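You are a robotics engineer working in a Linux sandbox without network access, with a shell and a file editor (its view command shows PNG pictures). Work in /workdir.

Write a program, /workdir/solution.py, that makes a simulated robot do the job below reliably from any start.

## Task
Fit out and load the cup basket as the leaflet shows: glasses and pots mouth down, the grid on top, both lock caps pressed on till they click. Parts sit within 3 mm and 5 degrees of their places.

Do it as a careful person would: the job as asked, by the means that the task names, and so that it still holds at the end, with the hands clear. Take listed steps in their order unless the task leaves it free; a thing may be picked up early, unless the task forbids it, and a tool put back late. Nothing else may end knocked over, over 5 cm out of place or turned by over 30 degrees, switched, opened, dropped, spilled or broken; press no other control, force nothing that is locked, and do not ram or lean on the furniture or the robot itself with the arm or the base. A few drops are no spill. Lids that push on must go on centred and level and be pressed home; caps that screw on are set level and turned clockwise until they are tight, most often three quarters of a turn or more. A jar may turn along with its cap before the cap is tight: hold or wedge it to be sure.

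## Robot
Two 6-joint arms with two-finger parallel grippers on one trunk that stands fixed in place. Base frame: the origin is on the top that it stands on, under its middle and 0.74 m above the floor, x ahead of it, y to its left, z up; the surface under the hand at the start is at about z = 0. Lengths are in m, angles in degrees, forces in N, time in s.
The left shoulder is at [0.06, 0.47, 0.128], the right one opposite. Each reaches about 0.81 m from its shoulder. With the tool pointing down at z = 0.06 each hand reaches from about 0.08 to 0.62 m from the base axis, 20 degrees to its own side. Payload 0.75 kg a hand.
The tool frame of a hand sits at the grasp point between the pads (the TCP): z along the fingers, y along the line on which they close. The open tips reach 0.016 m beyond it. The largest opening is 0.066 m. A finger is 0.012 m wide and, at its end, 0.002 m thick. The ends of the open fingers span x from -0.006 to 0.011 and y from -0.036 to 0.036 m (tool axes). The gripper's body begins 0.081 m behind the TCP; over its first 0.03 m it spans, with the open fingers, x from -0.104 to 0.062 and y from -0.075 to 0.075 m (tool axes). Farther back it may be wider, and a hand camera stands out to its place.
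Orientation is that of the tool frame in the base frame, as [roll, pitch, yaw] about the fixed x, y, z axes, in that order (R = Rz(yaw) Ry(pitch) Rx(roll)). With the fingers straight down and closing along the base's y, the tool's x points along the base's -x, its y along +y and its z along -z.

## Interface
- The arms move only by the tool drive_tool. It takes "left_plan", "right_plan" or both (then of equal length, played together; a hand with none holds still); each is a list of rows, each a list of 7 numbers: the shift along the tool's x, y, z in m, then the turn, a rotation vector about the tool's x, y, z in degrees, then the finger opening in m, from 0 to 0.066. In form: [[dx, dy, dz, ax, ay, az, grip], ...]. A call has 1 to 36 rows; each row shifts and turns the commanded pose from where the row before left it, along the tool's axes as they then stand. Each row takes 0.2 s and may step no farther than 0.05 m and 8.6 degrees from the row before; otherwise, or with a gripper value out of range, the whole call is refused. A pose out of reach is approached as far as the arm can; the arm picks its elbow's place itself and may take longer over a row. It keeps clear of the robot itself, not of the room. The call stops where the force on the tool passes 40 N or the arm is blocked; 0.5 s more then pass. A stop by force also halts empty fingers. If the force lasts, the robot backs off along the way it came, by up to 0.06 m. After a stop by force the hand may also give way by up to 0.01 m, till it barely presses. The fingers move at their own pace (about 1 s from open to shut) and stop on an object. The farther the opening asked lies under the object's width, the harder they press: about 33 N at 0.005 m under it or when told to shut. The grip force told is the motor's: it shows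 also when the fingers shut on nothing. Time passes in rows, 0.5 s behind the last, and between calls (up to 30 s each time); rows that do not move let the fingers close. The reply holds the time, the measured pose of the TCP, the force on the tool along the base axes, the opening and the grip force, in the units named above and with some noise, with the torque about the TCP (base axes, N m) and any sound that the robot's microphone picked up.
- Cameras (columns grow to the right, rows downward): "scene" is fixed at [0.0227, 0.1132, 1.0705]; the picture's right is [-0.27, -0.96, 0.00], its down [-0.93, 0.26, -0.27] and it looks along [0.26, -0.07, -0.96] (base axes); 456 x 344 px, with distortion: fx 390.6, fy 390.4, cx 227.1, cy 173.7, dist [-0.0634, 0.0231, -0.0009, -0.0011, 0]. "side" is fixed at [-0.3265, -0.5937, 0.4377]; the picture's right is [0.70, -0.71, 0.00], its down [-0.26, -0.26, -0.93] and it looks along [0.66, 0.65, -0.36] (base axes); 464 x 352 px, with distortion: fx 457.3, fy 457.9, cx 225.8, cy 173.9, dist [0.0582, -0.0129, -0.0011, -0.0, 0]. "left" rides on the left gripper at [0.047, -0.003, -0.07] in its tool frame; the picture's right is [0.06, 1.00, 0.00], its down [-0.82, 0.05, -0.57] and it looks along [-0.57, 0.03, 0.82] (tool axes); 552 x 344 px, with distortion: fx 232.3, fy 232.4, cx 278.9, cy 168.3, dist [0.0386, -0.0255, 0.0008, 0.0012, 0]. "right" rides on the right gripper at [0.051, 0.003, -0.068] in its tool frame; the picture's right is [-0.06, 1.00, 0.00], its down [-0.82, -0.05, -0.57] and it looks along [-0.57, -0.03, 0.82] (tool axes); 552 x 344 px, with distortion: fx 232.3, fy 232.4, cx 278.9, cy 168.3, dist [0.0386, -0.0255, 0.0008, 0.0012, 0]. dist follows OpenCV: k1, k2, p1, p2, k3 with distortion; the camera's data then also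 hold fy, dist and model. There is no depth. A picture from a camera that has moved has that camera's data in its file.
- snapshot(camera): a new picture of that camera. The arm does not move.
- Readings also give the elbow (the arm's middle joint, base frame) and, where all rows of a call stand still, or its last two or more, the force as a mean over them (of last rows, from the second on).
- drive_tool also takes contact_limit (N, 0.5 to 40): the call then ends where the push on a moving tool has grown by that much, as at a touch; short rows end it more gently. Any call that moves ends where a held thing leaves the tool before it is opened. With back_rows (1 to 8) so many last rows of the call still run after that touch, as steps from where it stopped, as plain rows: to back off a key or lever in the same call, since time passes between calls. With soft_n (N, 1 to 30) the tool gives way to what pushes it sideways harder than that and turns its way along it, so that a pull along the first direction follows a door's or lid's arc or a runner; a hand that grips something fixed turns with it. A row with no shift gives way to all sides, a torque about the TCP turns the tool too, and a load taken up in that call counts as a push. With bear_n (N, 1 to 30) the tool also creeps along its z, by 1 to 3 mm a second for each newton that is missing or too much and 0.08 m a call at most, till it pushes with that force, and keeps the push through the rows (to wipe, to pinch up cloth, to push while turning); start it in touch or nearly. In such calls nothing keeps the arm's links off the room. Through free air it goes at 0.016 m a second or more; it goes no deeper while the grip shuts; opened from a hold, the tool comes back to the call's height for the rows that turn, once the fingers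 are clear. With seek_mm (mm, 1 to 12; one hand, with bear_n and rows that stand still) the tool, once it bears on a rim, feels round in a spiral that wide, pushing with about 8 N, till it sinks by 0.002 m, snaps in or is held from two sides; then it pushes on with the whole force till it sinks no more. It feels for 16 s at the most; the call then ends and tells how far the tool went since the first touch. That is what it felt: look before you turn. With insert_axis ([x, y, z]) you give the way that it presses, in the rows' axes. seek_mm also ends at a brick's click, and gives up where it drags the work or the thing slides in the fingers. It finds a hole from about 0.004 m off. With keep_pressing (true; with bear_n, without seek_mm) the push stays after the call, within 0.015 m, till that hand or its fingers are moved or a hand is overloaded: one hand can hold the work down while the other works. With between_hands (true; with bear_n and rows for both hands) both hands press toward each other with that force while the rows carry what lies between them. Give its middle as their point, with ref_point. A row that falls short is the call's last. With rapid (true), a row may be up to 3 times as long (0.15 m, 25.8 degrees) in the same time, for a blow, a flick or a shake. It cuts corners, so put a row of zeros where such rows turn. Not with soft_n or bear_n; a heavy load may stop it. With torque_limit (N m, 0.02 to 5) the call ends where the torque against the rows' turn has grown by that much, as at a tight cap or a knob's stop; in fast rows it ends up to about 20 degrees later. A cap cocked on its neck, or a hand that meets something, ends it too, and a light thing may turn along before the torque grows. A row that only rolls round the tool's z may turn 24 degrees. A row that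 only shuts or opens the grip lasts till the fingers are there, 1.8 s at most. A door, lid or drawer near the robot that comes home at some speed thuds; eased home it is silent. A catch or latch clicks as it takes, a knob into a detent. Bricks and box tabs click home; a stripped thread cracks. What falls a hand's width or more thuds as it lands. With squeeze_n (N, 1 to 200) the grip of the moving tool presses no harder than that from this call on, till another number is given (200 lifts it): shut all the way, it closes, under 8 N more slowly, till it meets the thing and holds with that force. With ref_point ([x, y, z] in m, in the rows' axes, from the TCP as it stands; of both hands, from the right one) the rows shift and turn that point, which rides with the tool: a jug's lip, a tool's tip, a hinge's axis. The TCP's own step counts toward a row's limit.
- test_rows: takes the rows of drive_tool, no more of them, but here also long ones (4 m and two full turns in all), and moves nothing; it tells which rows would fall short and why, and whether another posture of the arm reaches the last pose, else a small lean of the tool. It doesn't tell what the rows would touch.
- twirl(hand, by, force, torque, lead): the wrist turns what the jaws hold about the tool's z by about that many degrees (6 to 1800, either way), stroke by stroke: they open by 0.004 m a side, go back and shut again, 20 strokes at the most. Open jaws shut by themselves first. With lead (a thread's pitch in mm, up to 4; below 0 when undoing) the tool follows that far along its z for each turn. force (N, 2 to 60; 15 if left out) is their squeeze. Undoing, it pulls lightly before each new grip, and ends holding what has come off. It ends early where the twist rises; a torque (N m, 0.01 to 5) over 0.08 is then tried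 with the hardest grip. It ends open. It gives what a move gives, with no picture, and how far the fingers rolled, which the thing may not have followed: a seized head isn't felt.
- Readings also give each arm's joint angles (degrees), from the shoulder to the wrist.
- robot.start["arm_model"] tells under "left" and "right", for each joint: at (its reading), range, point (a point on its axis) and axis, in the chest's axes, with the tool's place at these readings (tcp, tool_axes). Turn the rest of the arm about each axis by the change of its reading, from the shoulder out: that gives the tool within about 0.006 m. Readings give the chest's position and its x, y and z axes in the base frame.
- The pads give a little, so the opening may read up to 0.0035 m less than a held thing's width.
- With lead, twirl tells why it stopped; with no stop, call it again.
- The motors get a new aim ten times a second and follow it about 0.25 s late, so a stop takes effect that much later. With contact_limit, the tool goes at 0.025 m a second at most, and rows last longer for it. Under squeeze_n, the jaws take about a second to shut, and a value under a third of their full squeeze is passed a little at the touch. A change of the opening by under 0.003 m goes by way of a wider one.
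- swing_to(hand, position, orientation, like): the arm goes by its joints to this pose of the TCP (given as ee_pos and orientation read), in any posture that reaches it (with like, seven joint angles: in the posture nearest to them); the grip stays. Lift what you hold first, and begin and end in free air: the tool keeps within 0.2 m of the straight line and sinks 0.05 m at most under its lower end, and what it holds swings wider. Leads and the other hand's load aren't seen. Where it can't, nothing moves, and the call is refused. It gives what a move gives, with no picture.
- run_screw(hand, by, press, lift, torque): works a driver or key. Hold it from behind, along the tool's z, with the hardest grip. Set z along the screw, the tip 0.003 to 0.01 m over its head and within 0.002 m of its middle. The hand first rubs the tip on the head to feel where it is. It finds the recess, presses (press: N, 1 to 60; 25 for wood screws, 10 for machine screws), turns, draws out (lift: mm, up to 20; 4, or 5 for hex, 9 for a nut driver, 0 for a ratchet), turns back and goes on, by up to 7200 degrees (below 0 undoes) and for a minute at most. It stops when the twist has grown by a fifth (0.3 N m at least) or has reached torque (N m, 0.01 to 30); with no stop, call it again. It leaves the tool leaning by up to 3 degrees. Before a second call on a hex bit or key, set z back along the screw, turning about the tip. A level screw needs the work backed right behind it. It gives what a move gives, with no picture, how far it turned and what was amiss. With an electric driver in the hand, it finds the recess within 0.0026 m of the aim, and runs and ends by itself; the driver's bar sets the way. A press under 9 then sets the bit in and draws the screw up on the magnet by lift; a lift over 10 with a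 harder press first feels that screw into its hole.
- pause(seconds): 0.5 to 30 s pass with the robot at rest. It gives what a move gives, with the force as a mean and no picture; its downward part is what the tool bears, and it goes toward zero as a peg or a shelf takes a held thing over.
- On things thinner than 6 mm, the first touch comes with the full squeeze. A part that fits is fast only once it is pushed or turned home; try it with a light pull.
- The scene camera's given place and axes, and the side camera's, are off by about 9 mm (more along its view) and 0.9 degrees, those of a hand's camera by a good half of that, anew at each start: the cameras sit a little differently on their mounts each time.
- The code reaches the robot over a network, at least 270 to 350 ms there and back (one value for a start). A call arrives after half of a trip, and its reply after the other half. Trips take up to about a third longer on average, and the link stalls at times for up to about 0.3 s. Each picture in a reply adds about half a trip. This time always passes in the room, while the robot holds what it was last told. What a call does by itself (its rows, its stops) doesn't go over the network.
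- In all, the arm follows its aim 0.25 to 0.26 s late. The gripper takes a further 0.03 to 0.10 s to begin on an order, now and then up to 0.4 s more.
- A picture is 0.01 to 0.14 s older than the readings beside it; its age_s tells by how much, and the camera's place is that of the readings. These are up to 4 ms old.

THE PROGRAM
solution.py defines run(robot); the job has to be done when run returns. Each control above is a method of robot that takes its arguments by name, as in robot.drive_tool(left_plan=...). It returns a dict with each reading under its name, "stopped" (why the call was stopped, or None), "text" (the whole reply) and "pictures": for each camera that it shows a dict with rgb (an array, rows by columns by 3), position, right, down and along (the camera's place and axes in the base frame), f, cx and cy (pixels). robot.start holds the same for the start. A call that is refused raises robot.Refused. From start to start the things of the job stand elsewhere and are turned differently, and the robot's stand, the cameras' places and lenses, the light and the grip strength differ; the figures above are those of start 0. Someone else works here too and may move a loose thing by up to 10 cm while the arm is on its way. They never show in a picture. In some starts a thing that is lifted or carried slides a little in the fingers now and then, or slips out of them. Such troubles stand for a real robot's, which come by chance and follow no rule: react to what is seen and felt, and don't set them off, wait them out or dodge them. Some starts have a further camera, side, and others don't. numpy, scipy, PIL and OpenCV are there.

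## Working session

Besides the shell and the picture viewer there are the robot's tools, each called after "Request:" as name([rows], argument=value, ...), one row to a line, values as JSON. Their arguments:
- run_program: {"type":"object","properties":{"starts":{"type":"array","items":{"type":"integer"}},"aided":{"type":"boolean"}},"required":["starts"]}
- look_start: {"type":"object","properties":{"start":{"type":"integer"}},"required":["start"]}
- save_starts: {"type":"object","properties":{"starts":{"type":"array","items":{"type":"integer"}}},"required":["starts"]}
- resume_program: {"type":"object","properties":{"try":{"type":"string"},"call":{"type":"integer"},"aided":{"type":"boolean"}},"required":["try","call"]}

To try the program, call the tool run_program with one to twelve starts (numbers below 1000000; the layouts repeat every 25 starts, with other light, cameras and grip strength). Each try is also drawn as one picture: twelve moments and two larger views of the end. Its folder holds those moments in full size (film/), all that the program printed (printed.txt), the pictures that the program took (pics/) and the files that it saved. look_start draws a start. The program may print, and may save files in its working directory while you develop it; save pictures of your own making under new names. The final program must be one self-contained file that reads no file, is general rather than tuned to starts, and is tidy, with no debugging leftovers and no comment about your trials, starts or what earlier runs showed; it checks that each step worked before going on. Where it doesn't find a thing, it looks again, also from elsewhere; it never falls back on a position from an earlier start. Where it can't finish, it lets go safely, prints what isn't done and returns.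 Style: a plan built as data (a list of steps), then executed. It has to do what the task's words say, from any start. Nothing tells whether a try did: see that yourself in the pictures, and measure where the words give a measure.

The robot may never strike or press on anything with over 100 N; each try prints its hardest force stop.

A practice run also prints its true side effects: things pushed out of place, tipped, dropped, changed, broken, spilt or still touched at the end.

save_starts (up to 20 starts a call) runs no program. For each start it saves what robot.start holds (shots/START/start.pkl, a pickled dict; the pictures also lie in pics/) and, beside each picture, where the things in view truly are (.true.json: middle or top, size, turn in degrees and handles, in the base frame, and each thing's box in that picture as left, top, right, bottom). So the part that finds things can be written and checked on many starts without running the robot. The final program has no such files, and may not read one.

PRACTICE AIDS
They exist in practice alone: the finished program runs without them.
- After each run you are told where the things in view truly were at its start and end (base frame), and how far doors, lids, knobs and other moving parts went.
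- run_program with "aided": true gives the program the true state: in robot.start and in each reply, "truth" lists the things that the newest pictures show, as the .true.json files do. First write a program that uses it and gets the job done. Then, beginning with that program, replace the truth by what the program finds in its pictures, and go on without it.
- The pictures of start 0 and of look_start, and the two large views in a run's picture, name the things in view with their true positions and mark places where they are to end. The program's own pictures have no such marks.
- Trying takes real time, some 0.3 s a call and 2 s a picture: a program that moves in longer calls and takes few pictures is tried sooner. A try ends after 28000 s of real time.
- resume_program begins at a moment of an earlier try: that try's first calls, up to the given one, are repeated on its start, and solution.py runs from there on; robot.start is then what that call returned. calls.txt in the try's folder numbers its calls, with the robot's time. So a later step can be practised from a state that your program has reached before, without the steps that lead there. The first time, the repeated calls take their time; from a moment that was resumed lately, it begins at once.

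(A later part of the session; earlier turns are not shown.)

```bash
cd /workdir && cat src/f_bench.py
```

```text
# ---------------------------------------------------------------- the work place

# Heading, dip and distance of the views of the basket on which an arm calibrates itself.
CALIBRATION_VIEWS = ((55, 54, 320), (20, 38, 280), (25, 62, 260), (55, 70, 240), (88, 62, 280), (88, 38, 300),
                     (50, 38, 250), (55, 46, 340))
SURVEY_SPOTS = [(x, y) for x in (430, 300, 170, 560, 60) for y in (-340, -150, 0, 150, 340)]
POT_TOP = np.vstack([ring(radius, 56.5, 24)[:, :3] for radius in (3, 6, 9, 12, 14.5)])
POT_SIDE = np.vstack([ring(23.5 - 0.09 * z, z, 24)[np.r_[-4:5], :3] for z in (10, 20, 30, 40, 48)])


def resting_slack(frame):
    """How far the pose of a part that rests on the table may be off."""
    return np.array((3, 3, 2, 7, 7, 20) if abs(frame[2, 2]) > 0.5 else (2, 3, 3, 80, 7, 0.01))


def same_pose(first, second, millimetres):
    return apart(first, second) < millimetres and abs(bearing((inv(first) @ second)[:, 0])) < millimetres / 2


def overlaps(thing, others):
    return clearance(others, np.vstack([cloud_of([thing]), thing.middle])) < (-5 if isinstance(thing.shape, Round) else 9)


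def whiteness(shot, frame):
    """Over 0 for a cream pot, which is evenly bright and warm in tone; under 0 for a steel one; nan for neither."""
    side = carry(turn(Z, bearing(carry(inv(frame), shot.eye))), POT_SIDE)
    patches = [shot.project(carry(frame, points)) for points in (POT_TOP if upright(frame) else side, side)]
    if min(shot.shows(pixels).mean() for pixels in patches) < 0.5:
        return np.nan
    top, side = (sample(shot.rgb, pixels[shot.shows(pixels)]) + 1 for pixels in patches)
    colour = np.median(top, axis=0) / np.median(top, axis=0).mean()
    if np.ptp(colour) > 0.2:
        return np.nan
    white = np.percentile(shot.channel('grey')[shot.blocked == 0], 99)
    dim, bright, shade = np.log(np.r_[np.percentile(top.mean(1), (25, 75)), np.percentile(side.mean(1), 25)] / white)
    return 3.6 + 9.4 * dim + 4.8 * shade - 1.84 * np.log(bright - dim + 0.02) + 53.5 * (colour[0] - colour[2])


def identify(shots, shape, frame, covers):
    """The part that the pictures show at about that pose; None if they show none. Either pot stands for both."""
    if shape in POTS:
        scores = [whiteness(shot, frame) for shot in shots]
        if np.isnan(scores).all():
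            return None
        shape = CREAM_POT if np.nansum(scores) > 0 else SAUCE_POT
    if isinstance(shape, Round):
        thing = fit(shots, shape, frame, resting_slack(frame), covers)
        thing.quality *= presence(shots, thing, covers) * (thing.support / 80 / len(shots)) ** 0.25
        return thing if thing.quality > (0.28 if upright(frame) else 0.36) else None
    thing = fit(shots, shape, best_of(shots, shape, nudged(frame, 12, 6, 1.2)), resting_slack(frame), covers)
    return thing if thing.quality > 0.65 else None


class Bench:
    """What is known of the work place, and how the arms get about in it and look at it."""

    def __init__(self, robot):
        self.robot = robot
        self.arms = []
        self.arms += [Arm(robot, name, self.arms) for name in ('left', 'right')]
        self.fixed = [Thing(MAST, shift())] + [Thing(ARM_BASE, shift(*arm.shoulder[:2])) for arm in self.arms]
        self.basket = self.leaflet = None
        self.scene_error = shift()
        self.rack = []
        self.loose = []
        self.fitted = {}
        self.last_fall = None
        self.vain_surveys = 0

    @property
    def upset(self):
        """Whether parts may have fallen over."""
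        return self.last_fall is not None or self.vain_surveys > 0

    def other(self, arm):
        return self.arms[arm is self.arms[0]]

    def contents(self, frame=None):
        """The parts in the basket, if it stood at that pose. A fitted grid belongs to the basket's own shape."""
        frame = self.basket.frame if frame is None else frame
        return [Thing(part.shape, frame @ part.frame) for part in self.fitted.values() if part.shape is not GRID]

    def standing(self, but=None):
        things = self.fixed + self.rack + self.loose + ([self.leaflet, self.basket] + self.contents() if self.basket else [])
        return [thing for thing in things if thing is not but]

    def around(self, arm):
        """Everything but the arm's own hand and load."""
        other = self.other(arm)
        return self.standing() + other.bulk(other.tool)

    def go(self, arm, tool):
        if not arm.aim_known:
            arm.resync()
        tools = route(arm, tool, cloud_of(self.around(arm)))
        arm.trim *= 0.85 ** len(tools)
        arm.follow(tools)

    def rest(self, arm):
        tool = pose(DOWN, arm.shoulder + (220, -40 * arm.side, 100))
        if apart(tool, arm.tool) > 30:
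            self.go(arm, tool)

    def aim_camera(self, arm, target, distance, dip, heading=None):
        self.go(arm, viewpoint(arm, np.array(target, float), distance, dip, self.around(arm), heading))

    def overview(self):
        for arm in self.arms:
            self.rest(arm)
        shot = Shot(self.robot.snapshot(camera='scene')['pictures']['scene'])
        shot.frame = self.scene_error @ shot.frame
        return shot

    # ------------------------------------------------------------ the basket

    def basket_guesses(self, shot, covers, tips):
        """The basket's known pose, then the results of a search with the camera tipped by these mrad."""
        shape, told, known, options = self.basket.shape, shot.frame, levelled(self.basket.frame, TABLE), []
        yield known
        for about_x, about_y in lattice(tips, tips):
            shot.frame = pose(spin((about_x / 1000, about_y / 1000, 0)) @ told[:3, :3], told[:3, 3])
            score, frame = sweep(shot, shape, known, 140, range(-40, 41, 2))[0]
            options.append((score, told @ inv(shot.frame) @ frame))
        shot.frame = told
        slack = np.r_[6, 6, 3, 8, 8, 20] + max(tips) * np.r_[0.1, 0.1, 0.1, 0.5, 0.5, 0.2]
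        for _, frame in sorted(options, key=lambda option: -option[0])[:4]:
            yield fit([shot], shape.rim, frame, slack, covers, spans=(6, 4, 3, 2)).frame

    def sight_basket(self, shot, covers=(), tips=(0, -20, 20)):
        """The basket's pose in a picture that shows much of it, or None."""
        shape, best = self.basket.shape, (0, None)
        for guess in self.basket_guesses(shot, covers, tips):
            things = [*covers, *self.contents(guess)]
            basket = track_mesh(shot, shape, guess, things)
            rim = fit([shot], shape.rim, basket.frame, [0.01] * 6, things, spans=(1.5,))
            if min(rim.quality, basket.quality) > 0.55:
                best = max(best, (rim.quality * basket.support, basket.frame), key=lambda option: option[0])
            if min(rim.quality, basket.quality + 0.1) > 0.78:
                break
        return best[1]

    def find_basket(self):
        """Look for the basket with an empty hand, from more than one place if need be."""
        for dip, arm in itertools.product((62, 46, 75), [arm for arm in self.arms if arm.load is None]):
            self.rest(self.other(arm))
            self.aim_camera(arm, carry(self.basket.frame, 40 * Z), 330, dip)
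            frame = self.sight_basket(arm.snap(), self.loose)
            if frame is not None:
                self.basket.frame = levelled(frame, TABLE)
                return
        raise Trouble('the basket is not found')

    def look(self, arm, parts=()):
        """Pictures of the basket from this hand and, if it makes the basket out, from the other.

        From close by, one mesh looks like the next, so it is the other hand that tells where the basket is.
        """
        near, far = arm.snap(), self.other(arm).snap()
        near.covers, far.covers = self.loose, self.loose + arm.bulk(arm.tool)[:1]
        seen = self.sight_basket(far, parts)
        if seen is not None and not same_pose(seen, self.basket.frame, 10):
            raise Trouble('the basket has been moved')
        guesses = nudged(self.basket.frame if seen is None else seen, 4, 4, 1)
        self.basket.frame = best_of([near], self.basket.shape, guesses, [*parts, *self.contents()], lead=3)
        if seen is None:
            return [near]
        far.frame = self.basket.frame @ inv(seen) @ far.frame
        return [near, far]

    def measure(self, shots, shape, guesses, slack, pivot=(0, 0, 0)):
        """Measure a part, and the basket with it, in the pictures of a look; the likeliest guess comes first."""
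        near, basket, covers = shots[0], self.basket.frame, [self.basket] + self.contents()

        def basket_at(values):
            return twisted(basket, values[:6])

        def refined(frame):
            def part_at(values):
                return twisted(frame, values[6:], pivot)

            sightings = [(near, self.basket.shape, basket_at, covers[1:] + [Thing(shape, frame)]), (near, shape, part_at, covers)]
            sightings += [(far, shape.rim, lambda values: basket @ inv(basket_at(values)) @ part_at(values), covers)
                          for far in shots[1:]]
            values, found, visible = adjust(sightings, np.r_[1.5, 1.5, 1.5, 5, 5, 5, slack], (5, 4, 3, 2, 1.5))
            if len(shots) == 1 and found[0] < 0.5 * visible[0] - 10:
                raise Trouble('the basket is not made out')
            return Thing(shape, part_at(values), found[1:].sum() / max(visible[1:].sum(), 20)), basket_at(values)

        likely, searched = refined(guesses[0]), refined(best_of(shots, shape, guesses, covers))
        part, self.basket.frame = searched if searched[0].quality > likely[0].quality + 0.06 else likely
        for far in shots[1:]:
            far.frame = self.basket.frame @ inv(basket) @ far.frame
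        return part

    # ------------------------------------------------------------ calibration

    def calibrate(self):
        """Find the basket and the leaflet, and by them how the hands and their cameras truly sit."""
        scene = self.overview()
        for arm in self.arms:
            arm.fit_mount([self.robot.start['pictures'][arm.name], arm.snap().picture])
        leaflet = sweep(scene, LEAFLET, shift(510, 0, 0) @ turn(Y, LEAFLET_LEAN), 180)[0][1]
        frame = sweep(scene, BASKET, shift(340, 0, TABLE), 220, range(0, 180, 2))[0][1]
        self.leaflet = Thing(LEAFLET, leaflet)
        self.basket = Thing(BASKET, swivelled(frame, 180 * (frame[:2, 1].sum() < 0)))
        shots = []
        for arm in self.arms:
            shots += self.calibrate_arm(arm)
        self.align_arms()
        for arm, joints, shot in shots:
            shot.frame = arm.forward(joints + arm.offsets) @ arm.mount
        shots = [shot for _, _, shot in shots]
        slides = [shift(x, y) @ leaflet for x, y in np.vstack([(0, 0), lattice(range(-60, 61, 3), range(-60, 61, 3))])]
        self.leaflet.frame = best_of(shots, LEAFLET, slides, [self.basket])
        self.scene_error = self.leaflet.frame @ inv(leaflet) @ self.scene_error

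    def calibrate_arm(self, arm):
        views, shots = [], []
        for heading, dip, distance in CALIBRATION_VIEWS * 3:
            self.aim_camera(arm, carry(self.basket.frame, 20 * Z), distance, dip, -arm.side * heading)
            shot = arm.snap()
            frame = self.sight_basket(shot, tips=(0, -20, 20) if views else (0, -45, 45, -90, 90))
            if frame is None:
                continue
            shots.append((arm, arm.joints, shot))
            views.append((arm.joints, inv(arm.tool) @ frame))
            while True:
                self.basket.frame, misfit = arm.fit_offsets(views, levelled(frame, TABLE))
                if misfit < 1.5 or len(views) == 1:
                    break
                del views[0]
            if len(views) == len(CALIBRATION_VIEWS):
                return shots
        raise Trouble(f'the {arm.name} arm could not be calibrated')

    def align_arms(self):
        """Make the hands agree on where the basket is; mostly it is the waist joints that read off."""
        frames = [self.sight_basket(arm.snap()) for arm in self.arms]
        if any(frame is None for frame in frames):
            raise Trouble('the basket is not made out')
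        effects = [np.r_[np.cross(Z, frame[:3, 3] - arm.shoulder)[:2], 1000] for arm, frame in zip(self.arms, frames)]
        slopes = np.c_[effects[0], -effects[1]]
        difference = np.r_[(frames[1] - frames[0])[:2, 3], to_twist(inv(frames[0]) @ frames[1])[5]]
        angles = np.linalg.lstsq(slopes, difference, rcond=None)[0]
        rest = (difference - slopes @ angles) * (1, 1, 0)
        if norm(rest) > 25:
            raise Trouble('the hands disagree on the basket')
        for arm, angle in zip(self.arms, angles):
            arm.offsets[0] += angle
            arm.displace(arm.side * rest / 2)
        self.basket.frame = shift(*effects[0][:2] * angles[0] + rest[:2] / 2) @ swivelled(frames[0], np.degrees(angles[0]))

    # ------------------------------------------------------------ loose parts

    def missing(self):
        known = self.loose + list(self.fitted.values()) + [arm.load for arm in self.arms if arm.load]
        return [shape for shape, count in STOCK.items() if sum(thing.shape is shape for thing in known) < count]

    def in_the_open(self, shot, shape, frame):
        """Whether a part could be there, and the picture would show nearly all of it."""
        if np.all(abs((inv(self.basket.frame) @ frame)[:2, 3]) < (104, 98)) and not (
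                self.upset and shape in CUPS and upright(frame) and all(apart(frame, part.frame) > 22 for part in self.contents())):
            return False
        points = carry(frame, shape.outline[::3, :3] if upright(frame) else shape.cloud)
        screens = self.fixed + [self.leaflet] + ([] if upright(frame) else [self.basket] + self.contents())
        shown = shot.shows(shot.project(points)) & ~hidden(shot.eye, points, screens)
        grids = [thing for thing in self.loose if thing.shape is GRID and shape is LONG_DIVIDER]
        at_hand = abs(frame[1, 3]) < 520 or self.last_fall is not None and apart(frame, self.last_fall) < 300
        return shown.mean() > (0.6 if shape is GRID else 0.85) and at_hand and clearance(grids, carry(frame, [(0, 0, 0)])) > 10

    def stances(self, shape):
        """The poses in which a round part is looked for."""
        lost = self.upset and any(kind in self.missing() for kind in (POTS if shape in POTS else [shape]))
        return [shift()] + shape.fallen * lost

    def hints(self, shots, shape, spot, span):
        """The poses around a spot at which the pictures hint at a part, best first."""
        if isinstance(shape, Round):
            frames = scan(shots, shape, self.stances(shape), spot, span)
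        else:
            guess = shift(*spot, RACK_TOP if shape in DIVIDERS else TABLE)
            frames = [frame for score, frame in sweep(shots[0], shape, guess, span, range(0, 180, 2), 4 * STOCK[shape]) if score > 0.2]
        return (frame for frame in frames if any(self.in_the_open(shot, shape, frame) for shot in shots))

    def detect(self, shots, spot, shapes):
        """Enter the parts of these shapes that are around the spot."""
        options, found = [], []
        for shape in dict.fromkeys(SAUCE_POT if shape in POTS else shape for shape in shapes):
            views = shots if isinstance(shape, Round) else shots[:1]
            options += [identify(views, shape, frame, [self.basket] + self.contents())
                        for frame in itertools.islice(self.hints(views, shape, spot, 200), 60)]
        for thing in sorted(filter(None, options), key=lambda thing: -thing.quality):
            if not overlaps(thing, found):
                found.append(thing)
        standing = [thing for thing in found if upright(thing.frame)]
        self.loose = standing + [thing for thing in self.loose if not overlaps(thing, standing)]
        for thing in found:
            if thing.shape in self.missing() and not overlaps(thing, self.loose):
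                self.loose.append(thing)
        slots = [Thing(RACK, thing.frame) for thing in found if thing.shape in DIVIDERS]
        self.rack = slots + [old for old in self.rack if all(apart(old.frame, slot.frame) > 15 for slot in slots)]

    def inspect(self, spot, shapes):
        """Look down on a spot of the table with the nearer hand, and also from aside if parts may have fallen."""
        arm, shots = self.arms[int(spot[1] < 0)], []
        if arm.load:
            arm = self.other(arm)
        if norm(self.other(arm).tool[:2, 3] - spot) < 330:
            self.rest(self.other(arm))
        aside = bearing(spot - arm.shoulder[:2]) + 35 * arm.side
        for dip, heading in ((80, None), (56, aside))[:1 + self.upset]:
            with contextlib.suppress(Trouble):
                self.aim_camera(arm, (*spot, 30), 330, dip, heading)
                shots.append(arm.snap())
        if shots:
            self.detect(shots, spot, shapes)

    def survey(self):
        """Look for the parts that are not accounted for: first where the overview hints at one, then all over."""
        scene = self.overview()
        rounds = [shape for shape in STOCK if isinstance(shape, Round)]
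        for shape in sorted(self.missing(), key=lambda shape: shape is LONG_DIVIDER):
            tried = []
            for frame in self.hints([scene], shape, (330, 0), 480):
                if shape not in self.missing() or len(tried) == 3 * STOCK[shape]:
                    break
                hint = Thing(shape, frame)
                if all(norm((hint.middle - thing.middle)[:2]) > 25 for thing in self.loose + tried):
                    tried.append(hint)
                    self.inspect(hint.middle[:2], (DIVIDERS if shape in DIVIDERS else (shape,) * (shape is GRID)) + tuple(rounds))
        for thing in [thing for thing in self.loose if thing.shape in DIVIDERS]:
            if set(DIVIDERS) & set(self.missing()):
                self.inspect(thing.frame[:2, 3], DIVIDERS)
        near_fall = [] if self.last_fall is None else list(self.last_fall[:2, 3] + ring(150, 0, 5)[:, :2])
        for spot in near_fall + SURVEY_SPOTS:
            if self.missing():
                self.inspect(spot, self.missing())
        self.vain_surveys += bool(self.missing())
```

```bash
cd /workdir && cat src/c_vision.py
```

```text
# ---------------------------------------------------------------- vision

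# A shape is brighter than its surroundings in its channel; in 'grey' it may be darker too.
CHANNELS = {
    'grey': lambda r, g, b: (r + g + b) / 3,
    'dark': lambda r, g, b: -(r + g + b) / 3,
    'pale': lambda r, g, b: np.minimum(r + g, g + b) / 2 - abs(r - b) / 4,
    'paper': lambda r, g, b: 2 * r + 2 * g - 3.5 * b,
    'blue': lambda r, g, b: np.maximum(b - r, 0),
    'yellow': lambda r, g, b: np.maximum(np.minimum(r, g) - b, 0),
    'green': lambda r, g, b: np.maximum(2 * g - r - b - abs(r - b) / 2, -10),
    'red': lambda r, g, b: np.maximum(np.minimum(r - g, r - 2 * g + b), 0),
}
FINGER_HULLS = ([(8.7, 0, 15.8), (-1.6, 0, 15.8), (8.7, 2.2, 15.8), (18.6, 24.5, -35), (-28, 7.5, -58), (18, 6, -58)],
                [(18, 5, -35), (18.6, 25, -35), (27, 23, -47), (29, 22, -53), (26, 22, -60), (19, 22, -62),
                 (27, 6, -47), (-28, 7.5, -60)])


def sample(image, pixels):
    flat = pixels.reshape(len(pixels), -1, 2).astype(np.float32)
    values = cv2.remap(image, flat, None, cv2.INTER_LINEAR, borderMode=cv2.BORDER_REPLICATE)
    return values.reshape(pixels.shape[:-1] + image.shape[2:])


def hidden(eye, points, things):
    """Which points lie behind one of the things, seen from the eye."""
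    result = np.zeros(len(points), bool)
    for thing in things:
        local = inv(thing.frame)
        starts = carry(local, points).T
        rays = carry(local, eye)[:, None] - starts + 1e-9
        skin = 1 / norm(rays, axis=0)
        for low, high in thing.shape.boxes:
            a, b = (low[:, None] - starts) / rays, (high[:, None] - starts) / rays
            result |= np.minimum(np.maximum(a, b).min(0), 1) > np.maximum(np.minimum(a, b).max(0), skin)
    return result


class Shot:
    """A picture with the pose of its camera."""

    def __init__(self, picture, frame=None):
        self.picture = picture
        self.frame = self.told_frame(picture) if frame is None else frame
        rgb = picture['rgb'].astype(np.float32)
        few = rgb[::4, ::4].reshape(-1, 3) + 1
        brightness = few.mean(1)
        plain = (brightness > np.percentile(brightness, 30)) & (few.max(1) < 250) & (np.ptp(few, axis=1) < 0.3 * brightness)
        cast = np.median(few[plain] / brightness[plain, None], axis=0) if plain.any() else np.ones(3, np.float32)
        self.rgb = rgb / cast
        self.blocked = np.ones(rgb.shape[:2], np.uint8)
        self.blocked[4:-4, 4:-4] = 0
        self.covers = []
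        self.channels, self.fields = {}, {}

    @staticmethod
    def told_frame(picture):
        axes = np.array([picture['right'], picture['down'], picture['along']], float).T
        return pose(Rotation.from_matrix(axes).as_matrix(), 1000 * np.array(picture['position']))

    @property
    def eye(self):
        return self.frame[:3, 3]

    def block_fingers(self, tool, opening):
        mask = np.zeros_like(self.blocked)
        for hull, side in itertools.product(FINGER_HULLS, (1, -1)):
            corners = (np.array(hull) + Y * opening / 2) * (1, side, 1)
            points = np.vstack([corners + share * (corner - corners) for corner in corners for share in (0, 0.25, 0.5)])
            pixels = np.clip(self.project(carry(tool, points)), -2000, 2000).astype(np.int32)
            cv2.fillConvexPoly(mask, cv2.convexHull(pixels), 1)
        self.blocked |= cv2.dilate(mask, np.ones((7, 7), np.uint8))

    def project(self, points):
        local = (points - self.eye) @ self.frame[:3, :3]
        depth = np.maximum(local[..., 2], 1)
        x, y = local[..., 0] / depth, local[..., 1] / depth
        lens = self.picture
        k1, k2, p1, p2 = lens.get('dist', (0, 0, 0, 0))[:4]
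        r2 = np.minimum(x * x + y * y, 2.6)
        gain = 1 + k1 * r2 + k2 * r2 * r2 + 2 * p1 * np.clip(y, -2, 2) + 2 * p2 * np.clip(x, -2, 2)
        return np.stack([lens['f'] * (x * gain + p2 * r2) + lens['cx'],
                         lens.get('fy', lens['f']) * (y * gain + p1 * r2) + lens['cy']], -1)

    def shows(self, pixels):
        height, width = self.blocked.shape
        rows = np.clip(pixels[..., 1], 0, height - 1).astype(int)
        return self.blocked[rows, np.clip(pixels[..., 0], 0, width - 1).astype(int)] == 0

    def channel(self, colour):
        if colour not in self.channels:
            self.channels[colour] = cv2.GaussianBlur(CHANNELS[colour](*cv2.split(self.rgb)), (0, 0), 0.6)
        return self.channels[colour]

    def field(self, colour, blur):
        if (colour, blur) not in self.fields:
            self.fields[colour, blur] = edge_field(self.channel(colour), colour, blur, self.blocked == 0)
        return self.fields[colour, blur]

    def edges(self, shape, frame):
        return shape.edges(carry(inv(frame), self.eye))

    def visible_edges(self, shape, frame, covers=()):
        rows = self.edges(shape, frame)
        rows = rows[self.shows(self.project(carry(frame, rows[:, :3])))]
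        covers = [*covers, *self.covers] + ([Thing(shape, frame)] if isinstance(shape, Perforated) else [])
        return rows[~hidden(self.eye, carry(frame, rows[:, :3]), covers)]

    def trace(self, rows, frame):
        """The pixels and outward normals of an edge table at a pose."""
        pixels, ahead, outside = (self.project(carry(frame, rows[:, :3] + 0.1 * step))
                                  for step in (0, rows[:, 3:6], rows[:, 6:]))
        return pixels, outward_normals(ahead - pixels, outside - pixels)

    def agreement(self, colour, rows, frames, blur):
        """How well an edge table agrees with the picture at poses near the first one, summed over its rows."""
        if not len(rows):
            return np.zeros(len(frames))
        ways = unsigned(self.trace(rows, frames[0])[1] @ (1, 1j), colour)
        pixels = self.project(rows[:, :3] @ frames[:, :3, :3].transpose(0, 2, 1) + frames[:, None, :3, 3])
        values = sample(self.field(colour, blur), pixels)
        return values[..., 0] @ ways.real + values[..., 1] @ ways.imag

    def edge_offsets(self, colour, pixels, normals, span):
        """How far along each normal the likeliest edge lies (pixels); nan where there is none."""
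        steps = np.arange(-span - 1, span + 1.01, 0.5)
        probes = pixels[:, None] + steps[:, None] * normals[:, None]
        sideways = (normals[:, ::-1] * (1, -1))[:, None]
        profile = sum(sample(self.channel(colour), probes + k * sideways) for k in (-1, 0, 1)) / 3
        fall = profile[:, :-2] - profile[:, 2:]
        if colour == 'grey':
            fall = abs(fall)
        before, here, after, steps = fall[:, :-2], fall[:, 1:-1], fall[:, 2:], steps[2:-2]
        merit = np.where((here >= before) & (here > after) & (here > 2.5), here, 0) ** 0.5
        best = (np.arange(len(pixels)), (merit * np.exp(-0.5 * (steps / span) ** 2)).argmax(1))
        bend = np.minimum(before[best] - 2 * here[best] + after[best], -1e-6)
        return np.where(merit[best] > 0, steps[best[1]] + 0.25 * (before[best] - after[best]) / bend, np.nan)


def outward_normals(tangents, outward):
    normals = tangents[:, 1::-1] * (1, -1)
    normals /= norm(normals, axis=1)[:, None] + 1e-12
    return normals * np.sign((normals * outward[:, :2]).sum(1))[:, None]


def edge_field(image, colour, blur, mask):
    """Per pixel, the way out of the bright side as a vector whose length saturates with contrast."""
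    smooth = cv2.GaussianBlur(image, (0, 0), blur)
    slope = -(cv2.Sobel(smooth, -1, 1, 0) + 1j * cv2.Sobel(smooth, -1, 0, 1)) / 8
    ways = unsigned(slope / (abs(slope) + 2.5 / blur), colour) * mask
    return np.dstack([ways.real, ways.imag]).astype(np.float32)


def unsigned(ways, colour):
    """Directions with their angle doubled where either side of an edge may be the bright one."""
    return ways * ways / (abs(ways) + 1e-9) if colour == 'grey' else ways


def sweep(shot, shape, guess, span, swivels=(0,), count=1, grain=1.0):
    """Slide and swivel the outline about the guess; the best (score, pose) pairs, best first."""
    rows = shape.outline
    level = np.median(carry(guess, rows[:, :3])[:, 2])
    centre = np.r_[guess[:2, 3], level]
    cell = grain * max(norm(shot.eye - centre) / shot.picture['f'], shape.radius / 100)

    def flattened(points):
        return (shot.eye + (points - shot.eye) * ((level - shot.eye[2]) / (points[:, 2:] - shot.eye[2])))[:, :2]

    stencils = []
    for degrees in swivels:
        points, ahead, outside = (flattened(carry(swivelled(guess, degrees), rows[:, :3] + 0.1 * step))
                                  for step in (0, rows[:, 3:6], rows[:, 6:]))
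        ways = unsigned(outward_normals(ahead - points, outside - points) @ (1, 1j), shape.colour)
        stencils.append((np.round((points - centre[:2]) / cell).astype(int), ways))
    margin, slide = max(abs(cells).max() for cells, _ in stencils), int(span / cell) + 1
    ticks = np.arange(-margin - slide, margin + slide + 1) * cell
    pixels = shot.project(np.stack(np.broadcast_arrays(ticks, ticks[:, None], 0), -1) + centre)
    field = edge_field(sample(shot.channel(shape.colour), pixels), shape.colour, 1.0, shot.shows(pixels))
    scores = np.full((2 * slide + 1,) * 2, -1, np.float32)
    angles = np.zeros_like(scores)
    for degrees, (cells, ways) in zip(swivels, stencils):
        stencil = np.zeros((2 * margin + 1, 2 * margin + 1, 2), np.float32)
        np.add.at(stencil, (cells[:, 1] + margin, cells[:, 0] + margin), np.c_[ways.real, ways.imag] / len(ways))
        score = cv2.matchTemplate(field, stencil, cv2.TM_CCORR)
        angles[score > scores] = degrees
        scores = np.maximum(score, scores)
    peaks = []
    for _ in range(count):
        row, column = np.unravel_index(scores.argmax(), scores.shape)
        frame = shift((column - slide) * cell, (row - slide) * cell) @ swivelled(guess, angles[row, column])
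        peaks.append((float(scores[row, column]), frame))
        covered = (carry(frame, shape.cloud)[:, :2] - centre[:2]) / cell + slide
        hull = cv2.convexHull(np.vstack([covered, (column, row)]).astype(np.int32))
        cv2.fillConvexPoly(scores, hull, -1)
        cv2.polylines(scores, [hull], True, -1, int(16 / cell) + 1)
    return peaks


def agreement(shots, shape, frames, covers, blur):
    """How well the edge points of poses near the first one agree with the pictures, summed up, and how many show."""
    frames = np.array(frames)
    tables = [shot.visible_edges(shape, frames[0], covers) for shot in shots]
    tables = [rows[::1 + len(rows) // 300 * 2] for rows in tables]
    return sum(shot.agreement(shape.colour, rows, frames, blur) for shot, rows in zip(shots, tables)), sum(map(len, tables))


def best_of(shots, shape, frames, covers=(), lead=0.0):
    """Of poses near the first one, the one that agrees best with the pictures; the first has a lead."""
    scores, _ = agreement(shots, shape, frames, covers, 1.5)
    scores[0] += lead
    return frames[scores.argmax()]


def presence(shots, thing, covers=()):
    """How clearly the pictures show the thing, up to 1."""
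    scores, count = agreement(shots, thing.shape, [thing.frame], covers, 1.0)
    return scores[0] / max(count, 20)


def adjust(sightings, slack, spans):
    """Find the values with which shapes lie best on the edges in pictures.

    A sighting is a shot, a shape, its pose as a function of the values, and what may cover it.
    `slack` is how far each value may be from zero. Returns the values and, for each sighting,
    how many of its edge points were found and how many should show.
    """
    def misses(values):
        return [((shot.project(carry(pose_at(values), points)) - targets) * normals).sum(1)
                for (shot, _, pose_at, _), (points, targets, normals) in zip(sightings, matches)]

    values, stiffness = np.zeros(len(slack)), np.diag(1 / np.square(slack))
    for span in spans:
        matches, visible = [], []
        for shot, shape, pose_at, covers in sightings:
            rows = shot.visible_edges(shape, pose_at(values), covers)
            pixels, normals = shot.trace(rows, pose_at(values))
            offsets = shot.edge_offsets(shape.colour, pixels, normals, span) if len(rows) else np.zeros(0)
            found = ~np.isnan(offsets)
            matches.append((rows[found, :3], (pixels + offsets[:, None] * normals)[found], normals[found]))
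            visible.append(len(rows))
        errors = np.concatenate(misses(values))
        slopes = np.stack([np.concatenate(misses(values + step)) - errors for step in 0.01 * np.eye(len(slack))], 1) / 0.01
        for _ in range(4):
            weighted = slopes.T / (1 + (3 * errors / span) ** 2) / 0.6 ** 2
            step = -np.linalg.solve(weighted @ slopes + stiffness, weighted @ errors + stiffness @ values)
            values, errors = values + step, errors + slopes @ step
    return values, np.array([(abs(errors) < 0.8).sum() for errors in misses(values)]), np.array(visible)


def twisted(frame, twist, pivot=(0, 0, 0)):
    """The pose moved by a twist about a pivot, both given in its own frame."""
    return frame @ shift(*pivot) @ from_twist(twist) @ shift(*np.negative(pivot))


def fit(shots, shape, guess, slack, covers=(), spans=(3, 2, 1.5), pivot=(0, 0, 0)):
    """Refine a pose that may be off by the twist `slack`."""
    twist, found, visible = adjust([(shot, shape, lambda twist: twisted(guess, twist, pivot), covers) for shot in shots],
                                   slack, spans)
    return Thing(shape, twisted(guess, twist, pivot), found.sum() / max(visible.sum(), 0.2 * len(shape.outline)), found.sum())


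def slid(frame, slides):
    """Copies of the pose, slid along its own axes."""
    frames = np.tile(frame, (len(slides), 1, 1))
    frames[:, :3, 3] = carry(frame, slides)
    return frames


def around_zero(low, high, step):
    return np.r_[0:high + step / 2:step, -step:low - step / 2:-step]


def nudged(frame, along, across, step):
    """The pose, followed by copies that are slid on the level, along its y and square to it."""
    base = shift(*frame[:3, 3]) @ turn(Z, bearing(frame[:, 1]) - 90)
    slides = lattice(around_zero(-along, along, step), around_zero(-across, across, step), (0,))
    return slid(base, slides) @ inv(base) @ frame


def scan(shots, shape, stances, spot, span):
    """The poses on the table around a spot at which the pictures hint at a round shape, best first."""
    step = 1.7 * norm(shots[0].eye - (*spot, 0)) / shots[0].picture['f']
    slides, ticks = nudged(shift(z=TABLE), 9 * step, 9 * step, step), around_zero(-span, span, 19 * step)
    peaks = []
    for tile, stance in itertools.product(lattice(ticks, ticks) + spot, stances):
        frames = shift(*tile) @ slides @ stance
        tables = [shot.edges(shape, frames[0])[::2] for shot in shots]
        scores = sum(shot.agreement(shape.colour, rows, frames, 1.5) / len(rows) for shot, rows in zip(shots, tables))
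        if scores.max() > 0.3 * len(shots):
            peaks.append((scores.max(), frames[scores.argmax()]))
    hints = []
    for _, frame in sorted(peaks, key=lambda peak: -peak[0]):
        if all(apart(frame, hint) > 8 or frame[:, 2] @ hint[:, 2] < 0.9 for hint in hints):
            hints.append(frame)
            yield frame


def track_mesh(shot, shape, guess, covers):
    """Fit a perforated thing close to the guess; its rim tells the true fit from one that is a mesh off."""
    frame = best_of([shot], shape, nudged(guess, 6, 6, 1), covers)
    frame = fit([shot], shape, frame, (2, 2, 3, 10, 10, 10), covers, spans=(4, 3, 2)).frame
    meshes = [frame @ shift(*slide) for slide in lattice((0, -1, 1), (0, -1, 1)) * shape.pitch]
    frame = best_of([shot], shape.rim, meshes, covers, lead=4)
    return fit([shot], shape, frame, (1, 1, 1, 5, 5, 5), covers, spans=(2, 1.5))
```

```bash
cd /workdir && cat src/b_shapes.py
```

```text
# ---------------------------------------------------------------- shapes
# An edge table has a row per point: place, tangent, and the way out of the body.

TABLE, RACK_TOP = 2.0, 7.0
FLOOR, RIM, POST_TOP, PIN_TOP, PIN_X, GRID_PLATE = 5.0, 41.6, 73.5, 92.0, 113.0, 6.0


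def line(start, end, outward, spacing):
    start, end = np.array(start, float), np.array(end, float)
    length = norm(end - start)
    count = max(1, round(length / spacing))
    points = start + (np.arange(count)[:, None] + 0.5) / count * (end - start)
    return np.c_[points, np.tile(np.r_[(end - start) / length, outward], (count, 1))]


def border(corners, z, spacing, hole=False):
    """The edges of a level face whose corners run anticlockwise."""
    corners = [np.array([x, y, z]) for x, y in corners]
    return np.vstack([line(a, b, np.cross(b - a, -Z if hole else Z) / norm(b - a), spacing)
                      for a, b in zip(corners, corners[1:] + corners[:1])])


def oblong(half_x, half_y, x=0.0, y=0.0):
    return [(x + i * half_x, y + j * half_y) for i, j in ((1, 1), (-1, 1), (-1, -1), (1, -1))]


def ring(radius, z, count, x=0.0, hole=False):
    angles = np.arange(count) * 2 * np.pi / count
    radial = np.c_[np.cos(angles), np.sin(angles), np.zeros(count)]
    return np.c_[radius * radial + (x, 0, z), np.cross(Z, radial), -radial if hole else radial]


def mesh(columns, rows, length, width, half_x, half_y, z):
    centres = lattice(((np.arange(columns) + 0.5) / columns - 0.5) * length,
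                      ((np.arange(rows) + 0.5) / rows - 0.5) * width)
    return np.vstack([border(oblong(half_x, half_y, x, y), z, 20, hole=True) for x, y in centres])


def mirrored(boxes, axis):
    """The boxes (low corner, high corner) together with their mirror images."""
    boxes = np.array(boxes, float)
    return np.sort(np.concatenate([boxes, boxes * (1 - 2 * axis)]), axis=1)


# How a part is handled: the places for the pads, its width there, the opening to come with, how
# high over its place it may first touch, and how far off (x, y) it may be at that height.
Grip = namedtuple('Grip', 'points width opening entry play')


class Shape:
    """A kind of thing, with its origin under its middle.

    `outline` is its edge table as seen from above, `boxes` are the room it takes up, `turns` are
    the turns about its axis that leave it the same, and `rim` is the shape without its holes.
    """
    turns = (0, 180)

    def __init__(self, name, boxes, colour=None, outline=None, grip=None):
        self.name, self.colour, self.outline, self.grip = name, colour, outline, grip
        self.boxes = np.array(boxes, float)
        self.height = self.boxes[:, 1, 2].max()
        spacing = 12 if self.height < 100 else 25
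        self.cloud = np.vstack([
            lattice(*[np.linspace(a, b, 1 + int(np.ceil((b - a - 4) / spacing))) for a, b in zip(*box)])
            for box in self.boxes])
        self.corners = np.vstack([lattice(*box.T) for box in self.boxes])
        self.radius = norm(self.cloud[:, :2], axis=1).max()
        self.rim = self

    def edges(self, eye):
        """The edges that show from a point given in the shape's frame."""
        return self.outline


class Divider(Shape):
    """An upright plate with a grip tab and two half slots, open upward or downward."""

    def __init__(self, name, colour, half, slot, slots_up):
        def notch(z, way):
            return [(slot + way * x, z + way * depth)
                    for x, depth in ((-4.6, 0), (-2.6, 3), (-2.6, 16), (2.6, 16), (2.6, 3), (4.6, 0))]

        corners = [(half, 0), (half, 32)]
        corners = (corners + notch(32, -1) if slots_up else notch(0, 1) + corners) + [(18, 32), (14, 46)]
        corners += [(-x, z) for x, z in reversed(corners)]
        self.profile = border(corners, 0, 3.5)[:, [0, 2, 1, 3, 5, 4, 6, 8, 7]]
        top = np.vstack([border(oblong((half - 18) / 2, 2, side * (half + 18) / 2), 32, 4) for side in (1, -1)])
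        super().__init__(name, [((-half, -2, 0), (half, 2, 32)), ((-16, -2, 32), (16, 2, 46))],
                         colour, top, grip=Grip([(0, 0, 34)], 4, 20, 37, (0.6, 1.5)))

    def edges(self, eye):
        """A face seen at a grazing angle shows no colour, so it counts as turned away."""
        found = []
        for face in (Y, -Y):
            rows = self.profile + np.r_[2 * face, 0, 0, 0, face]
            sight = eye - rows[:, :3]
            facing = sight @ face > 0.2 * norm(sight, axis=1)
            found.append(rows[facing != ((sight * self.profile[:, 6:]).sum(1) > 0)])
        return np.vstack(found)


class Perforated(Shape):
    """A thing with a mesh of holes that lie `pitch` apart."""

    def __init__(self, name, boxes, colour, outline, holes, pitch, thickness, grip):
        super().__init__(name, boxes, colour, outline, grip)
        self.pitch, self.thickness, self.holes = pitch, thickness, []
        self.rim = copy.copy(self)
        self.holes = holes

    def edges(self, eye):
        """Where a side faces the eye, its lower edge bounds the colour."""
        rows = np.vstack([self.outline, *self.holes])
        rows[((eye - rows[:, :3]) * rows[:, 6:]).sum(1) > 0, 2] -= self.thickness
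        return rows


class Round(Shape):
    """A body with a profile of (radius, height) pairs.

    The outer `fade` mm of its sides show no colour. At the ring `crease`, its top stands out from its side.
    A `bore` of that radius shows dark in its underside. `fallen` are the poses in which it may rest after a fall.
    """
    turns = tuple(range(0, 360, 15))

    def __init__(self, name, colour, profile, fade, grip, crease=None, bore=None):
        self.profile, self.fade, self.crease, self.bore = profile, fade, crease, bore
        foot, head, height = profile[0][0], profile[1][0], profile[-1][1]
        half = (foot + head) / 2
        super().__init__(name, [((-half, -half, 0), (half, half, height))], colour, ring(*profile[-2], 48), grip)
        self.cloud = np.vstack([ring(r, z, 16)[:, :3] for r, z in np.linspace((foot, 0), (head, height), 4)])
        self.radius = foot
        taper = np.arctan2(foot - head, profile[1][1])
        lying = shift(-height / 2, 0, foot * np.cos(taper)) @ turn(Y, 90 + np.degrees(taper))
        self.fallen = [turn(Z, degrees) @ lying for degrees in self.turns]
        if height < 2 * foot:
            self.fallen.append(shift(z=height) @ turn(Y, 180))

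    def edges(self, eye):
        found, facing_below = [], eye[2] < 0
        for (foot, low), (head, high) in zip(self.profile, self.profile[1:]):
            slope = (foot - head) / (high - low)
            rows = ring(foot, low, 48)
            facing = ((eye - rows[:, :3]) * (rows[:, 6:] + slope * Z)).sum(1) > 0
            rows[:, 8] = slope if low else -1
            found.append(rows[facing != facing_below])
            facing_below = facing
            cosine = (foot - slope * (eye[2] - low)) / max(norm(eye[:2]), 1e-6)
            for side in (1, -1) if abs(cosine) < 0.7 and not low else ():
                radial = spin(Z * (np.arctan2(eye[1], eye[0]) + side * np.arccos(cosine)))[:, 0]
                found.append(line((foot - self.fade) * radial, (head - self.fade) * radial + high * Z, radial, foot / 6))
        if self.crease:
            rows = ring(*self.crease, 48)
            found.append(rows[((eye - rows[:, :3]) * rows[:, 6:]).sum(1) > 0])
        if self.bore and eye[2] < -0.35 * norm(eye):
            found.append(ring(self.bore, 0, 32, hole=True))
        top = ring(*self.profile[-1], 48)
        top[:, 8] = 1
        return np.vstack(found + [top[facing_below != (eye[2] > self.height)]])


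def finger_shape(opening):
    """The outlines of the fingers as the hand's camera sees them, in the tool frame."""
    strokes = (((-2.4, 0.25, 13), (-21.6, 5.62, -40), -Y), ((9.05, 3.03, 13), (18, 22.94, -32), X),
               ((6.1, -0.05, 15.65), (-0.9, -0.09, 15.56), -Y))
    one = np.vstack([line(a, b, outward, 2) for a, b, outward in strokes])
    one[:, 1] += opening / 2
    return Shape('fingers', [((0, 0, 900), (4, 4, 904))], 'dark', np.vstack([one, one * np.tile((1, -1, 1), 3)]))


@functools.lru_cache(maxsize=None)
def hand_shape(opening):
    """The room that a hand takes up, in the tool frame."""
    finger = np.array([((-4, 0, 8), (11, 5, 16)), ((-7, 0, 0), (12, 9, 8)), ((-12, 1, -15), (15, 15, 0)),
                       ((-27, 3, -81), (28, 26, -15))]) + Y * opening / 2
    body = [((30, -18, -111), (62, 18, -64)), ((-45, -75, -150), (45, 75, -81)),
            ((-110, -32, -170), (0, 32, -81)), ((-40, -45, -240), (40, 45, -150))]
    return Shape('hand', np.concatenate([mirrored(finger, Y), body]))


def grid_shape(name, z, under=()):
    """The grid with its underside at that height, on top of some boxes."""
    top = z + GRID_PLATE
    boxes = [((-x, -y, z), (x, y, top)) for x, y in ((102, 88), (113, 58), (124, 28))]
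    corners = [(124, -25), (124, 25), (102, 88), (-102, 88), (-124, 25), (-124, -25), (-102, -88), (102, -88)]
    holes = [mesh(14, 12, 188, 160, 4.47, 4.47, top)] + [ring(4.6, top, 16, x, True) for x in (PIN_X, -PIN_X)]
    return Perforated(name, [*boxes, ((-30, -7, z), (30, 7, z + 33)), *under], 'blue', border(corners, top, 4),
                      holes, (188 / 14, 160 / 12), GRID_PLATE, Grip([(0, 0, z + 17)], 14, 36, 19, (1, 1)))


BASKET = Perforated(
    'basket',
    np.concatenate([mirrored([((-104, 94, 0), (104, 98, RIM))], Y),
                    mirrored([((100, -98, 0), (104, 98, RIM)), ((103, -22, 0), (122, 22, POST_TOP)),
                              ((PIN_X - 4, -4, POST_TOP), (PIN_X + 4, 4, PIN_TOP))], X)]),
    'pale',
    np.vstack([border(oblong(104, 98), RIM, 5), border(oblong(100, 94), RIM, 5, hole=True)]
              + [border(oblong(9.5, 22, x), POST_TOP, 4) for x in (112.5, -112.5)]),
    [mesh(18, 16, 200, 188, 3.3, 3.6, FLOOR)], (200 / 18, 188 / 16), 0,
    Grip([(PIN_X, 0, 58)], 44, 62, 10, (2, 2)))
GRID = grid_shape('grid', 0)
COVERED_BASKET = grid_shape('covered basket', POST_TOP, BASKET.boxes)
LONG_DIVIDER = Divider('long divider', 'blue', 99, 34, slots_up=True)
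CROSS_DIVIDER = Divider('cross divider', 'yellow', 93, 32, slots_up=False)
CREAM_POT = Round('cream pot', 'grey', ((24, 0), (18.9, 54.5), (17.8, 57), (15.3, 58.1)), 0.1,
                  Grip([(0, 0, 43), (0, 0, 47)], 40.5, 58, 46, (1, 1)), crease=(18.65, 56.4))
SAUCE_POT = Round('sauce pot', 'grey', ((24, 0), (19, 53.2), (18.2, 55.2), (16.2, 56)), 0.35,
                  Grip([(0, 0, 43), (0, 0, 47)], 40.5, 58, 46, (1, 1)), crease=(18.9, 54.3))
GLASS = Round('shot glass', 'green', ((24.1, 0), (17.15, 60.1), (16.75, 61.1), (15.75, 61.5)), 0.35,
              Grip([(0, 0, 46), (0, 0, 52)], 38.5, 58, 46, (1, 1)), crease=(17.25, 59.8))
CAP = Round('lock cap', 'red', ((10.9, 0), (10.9, 11.7), (9.1, 17.9)), 0.0,
            Grip([(0, 0, 11)], 21.5, 40, 13, (0.7, 0.7)), bore=3.7)
LEAFLET = Shape('leaflet', [((-10, -218, 0), (-6, 218, 330))], 'paper',
                np.vstack([line((0, -210, 0), (0, 210, 0), -Z, 5)]
                          + [line(210 * side, 210 * side + 200 * Z, side, 5) for side in (Y, -Y)]))
LEAFLET_LEAN = 30
RACK = Shape('rack', [((-68, -22, -5), (68, 22, 14))])
MAST = Shape('mast', [((-50, -50, 0), (50, 50, 50)), ((-50, -30, 50), (30, 30, 400))])
ARM_BASE = Shape('arm base', [((-100, -95, 0), (95, 95, 20)), ((-60, -60, 20), (60, 60, 170))])
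POTS = (CREAM_POT, SAUCE_POT)
CUPS = (*POTS, GLASS)
DIVIDERS = (LONG_DIVIDER, CROSS_DIVIDER)
STOCK = {GRID: 1, LONG_DIVIDER: 2, CROSS_DIVIDER: 2, GLASS: 3, CREAM_POT: 3, SAUCE_POT: 3, CAP: 2}


class Thing:
    """A shape at a pose. Pictures bore out `support` of its edge points, which is the share `quality`."""

    def __init__(self, shape, frame, quality=1.0, support=0):
        self.shape, self.frame, self.quality, self.support = shape, frame, quality, support

    @property
    def middle(self):
        return carry(self.frame, self.shape.height / 2 * Z)
```

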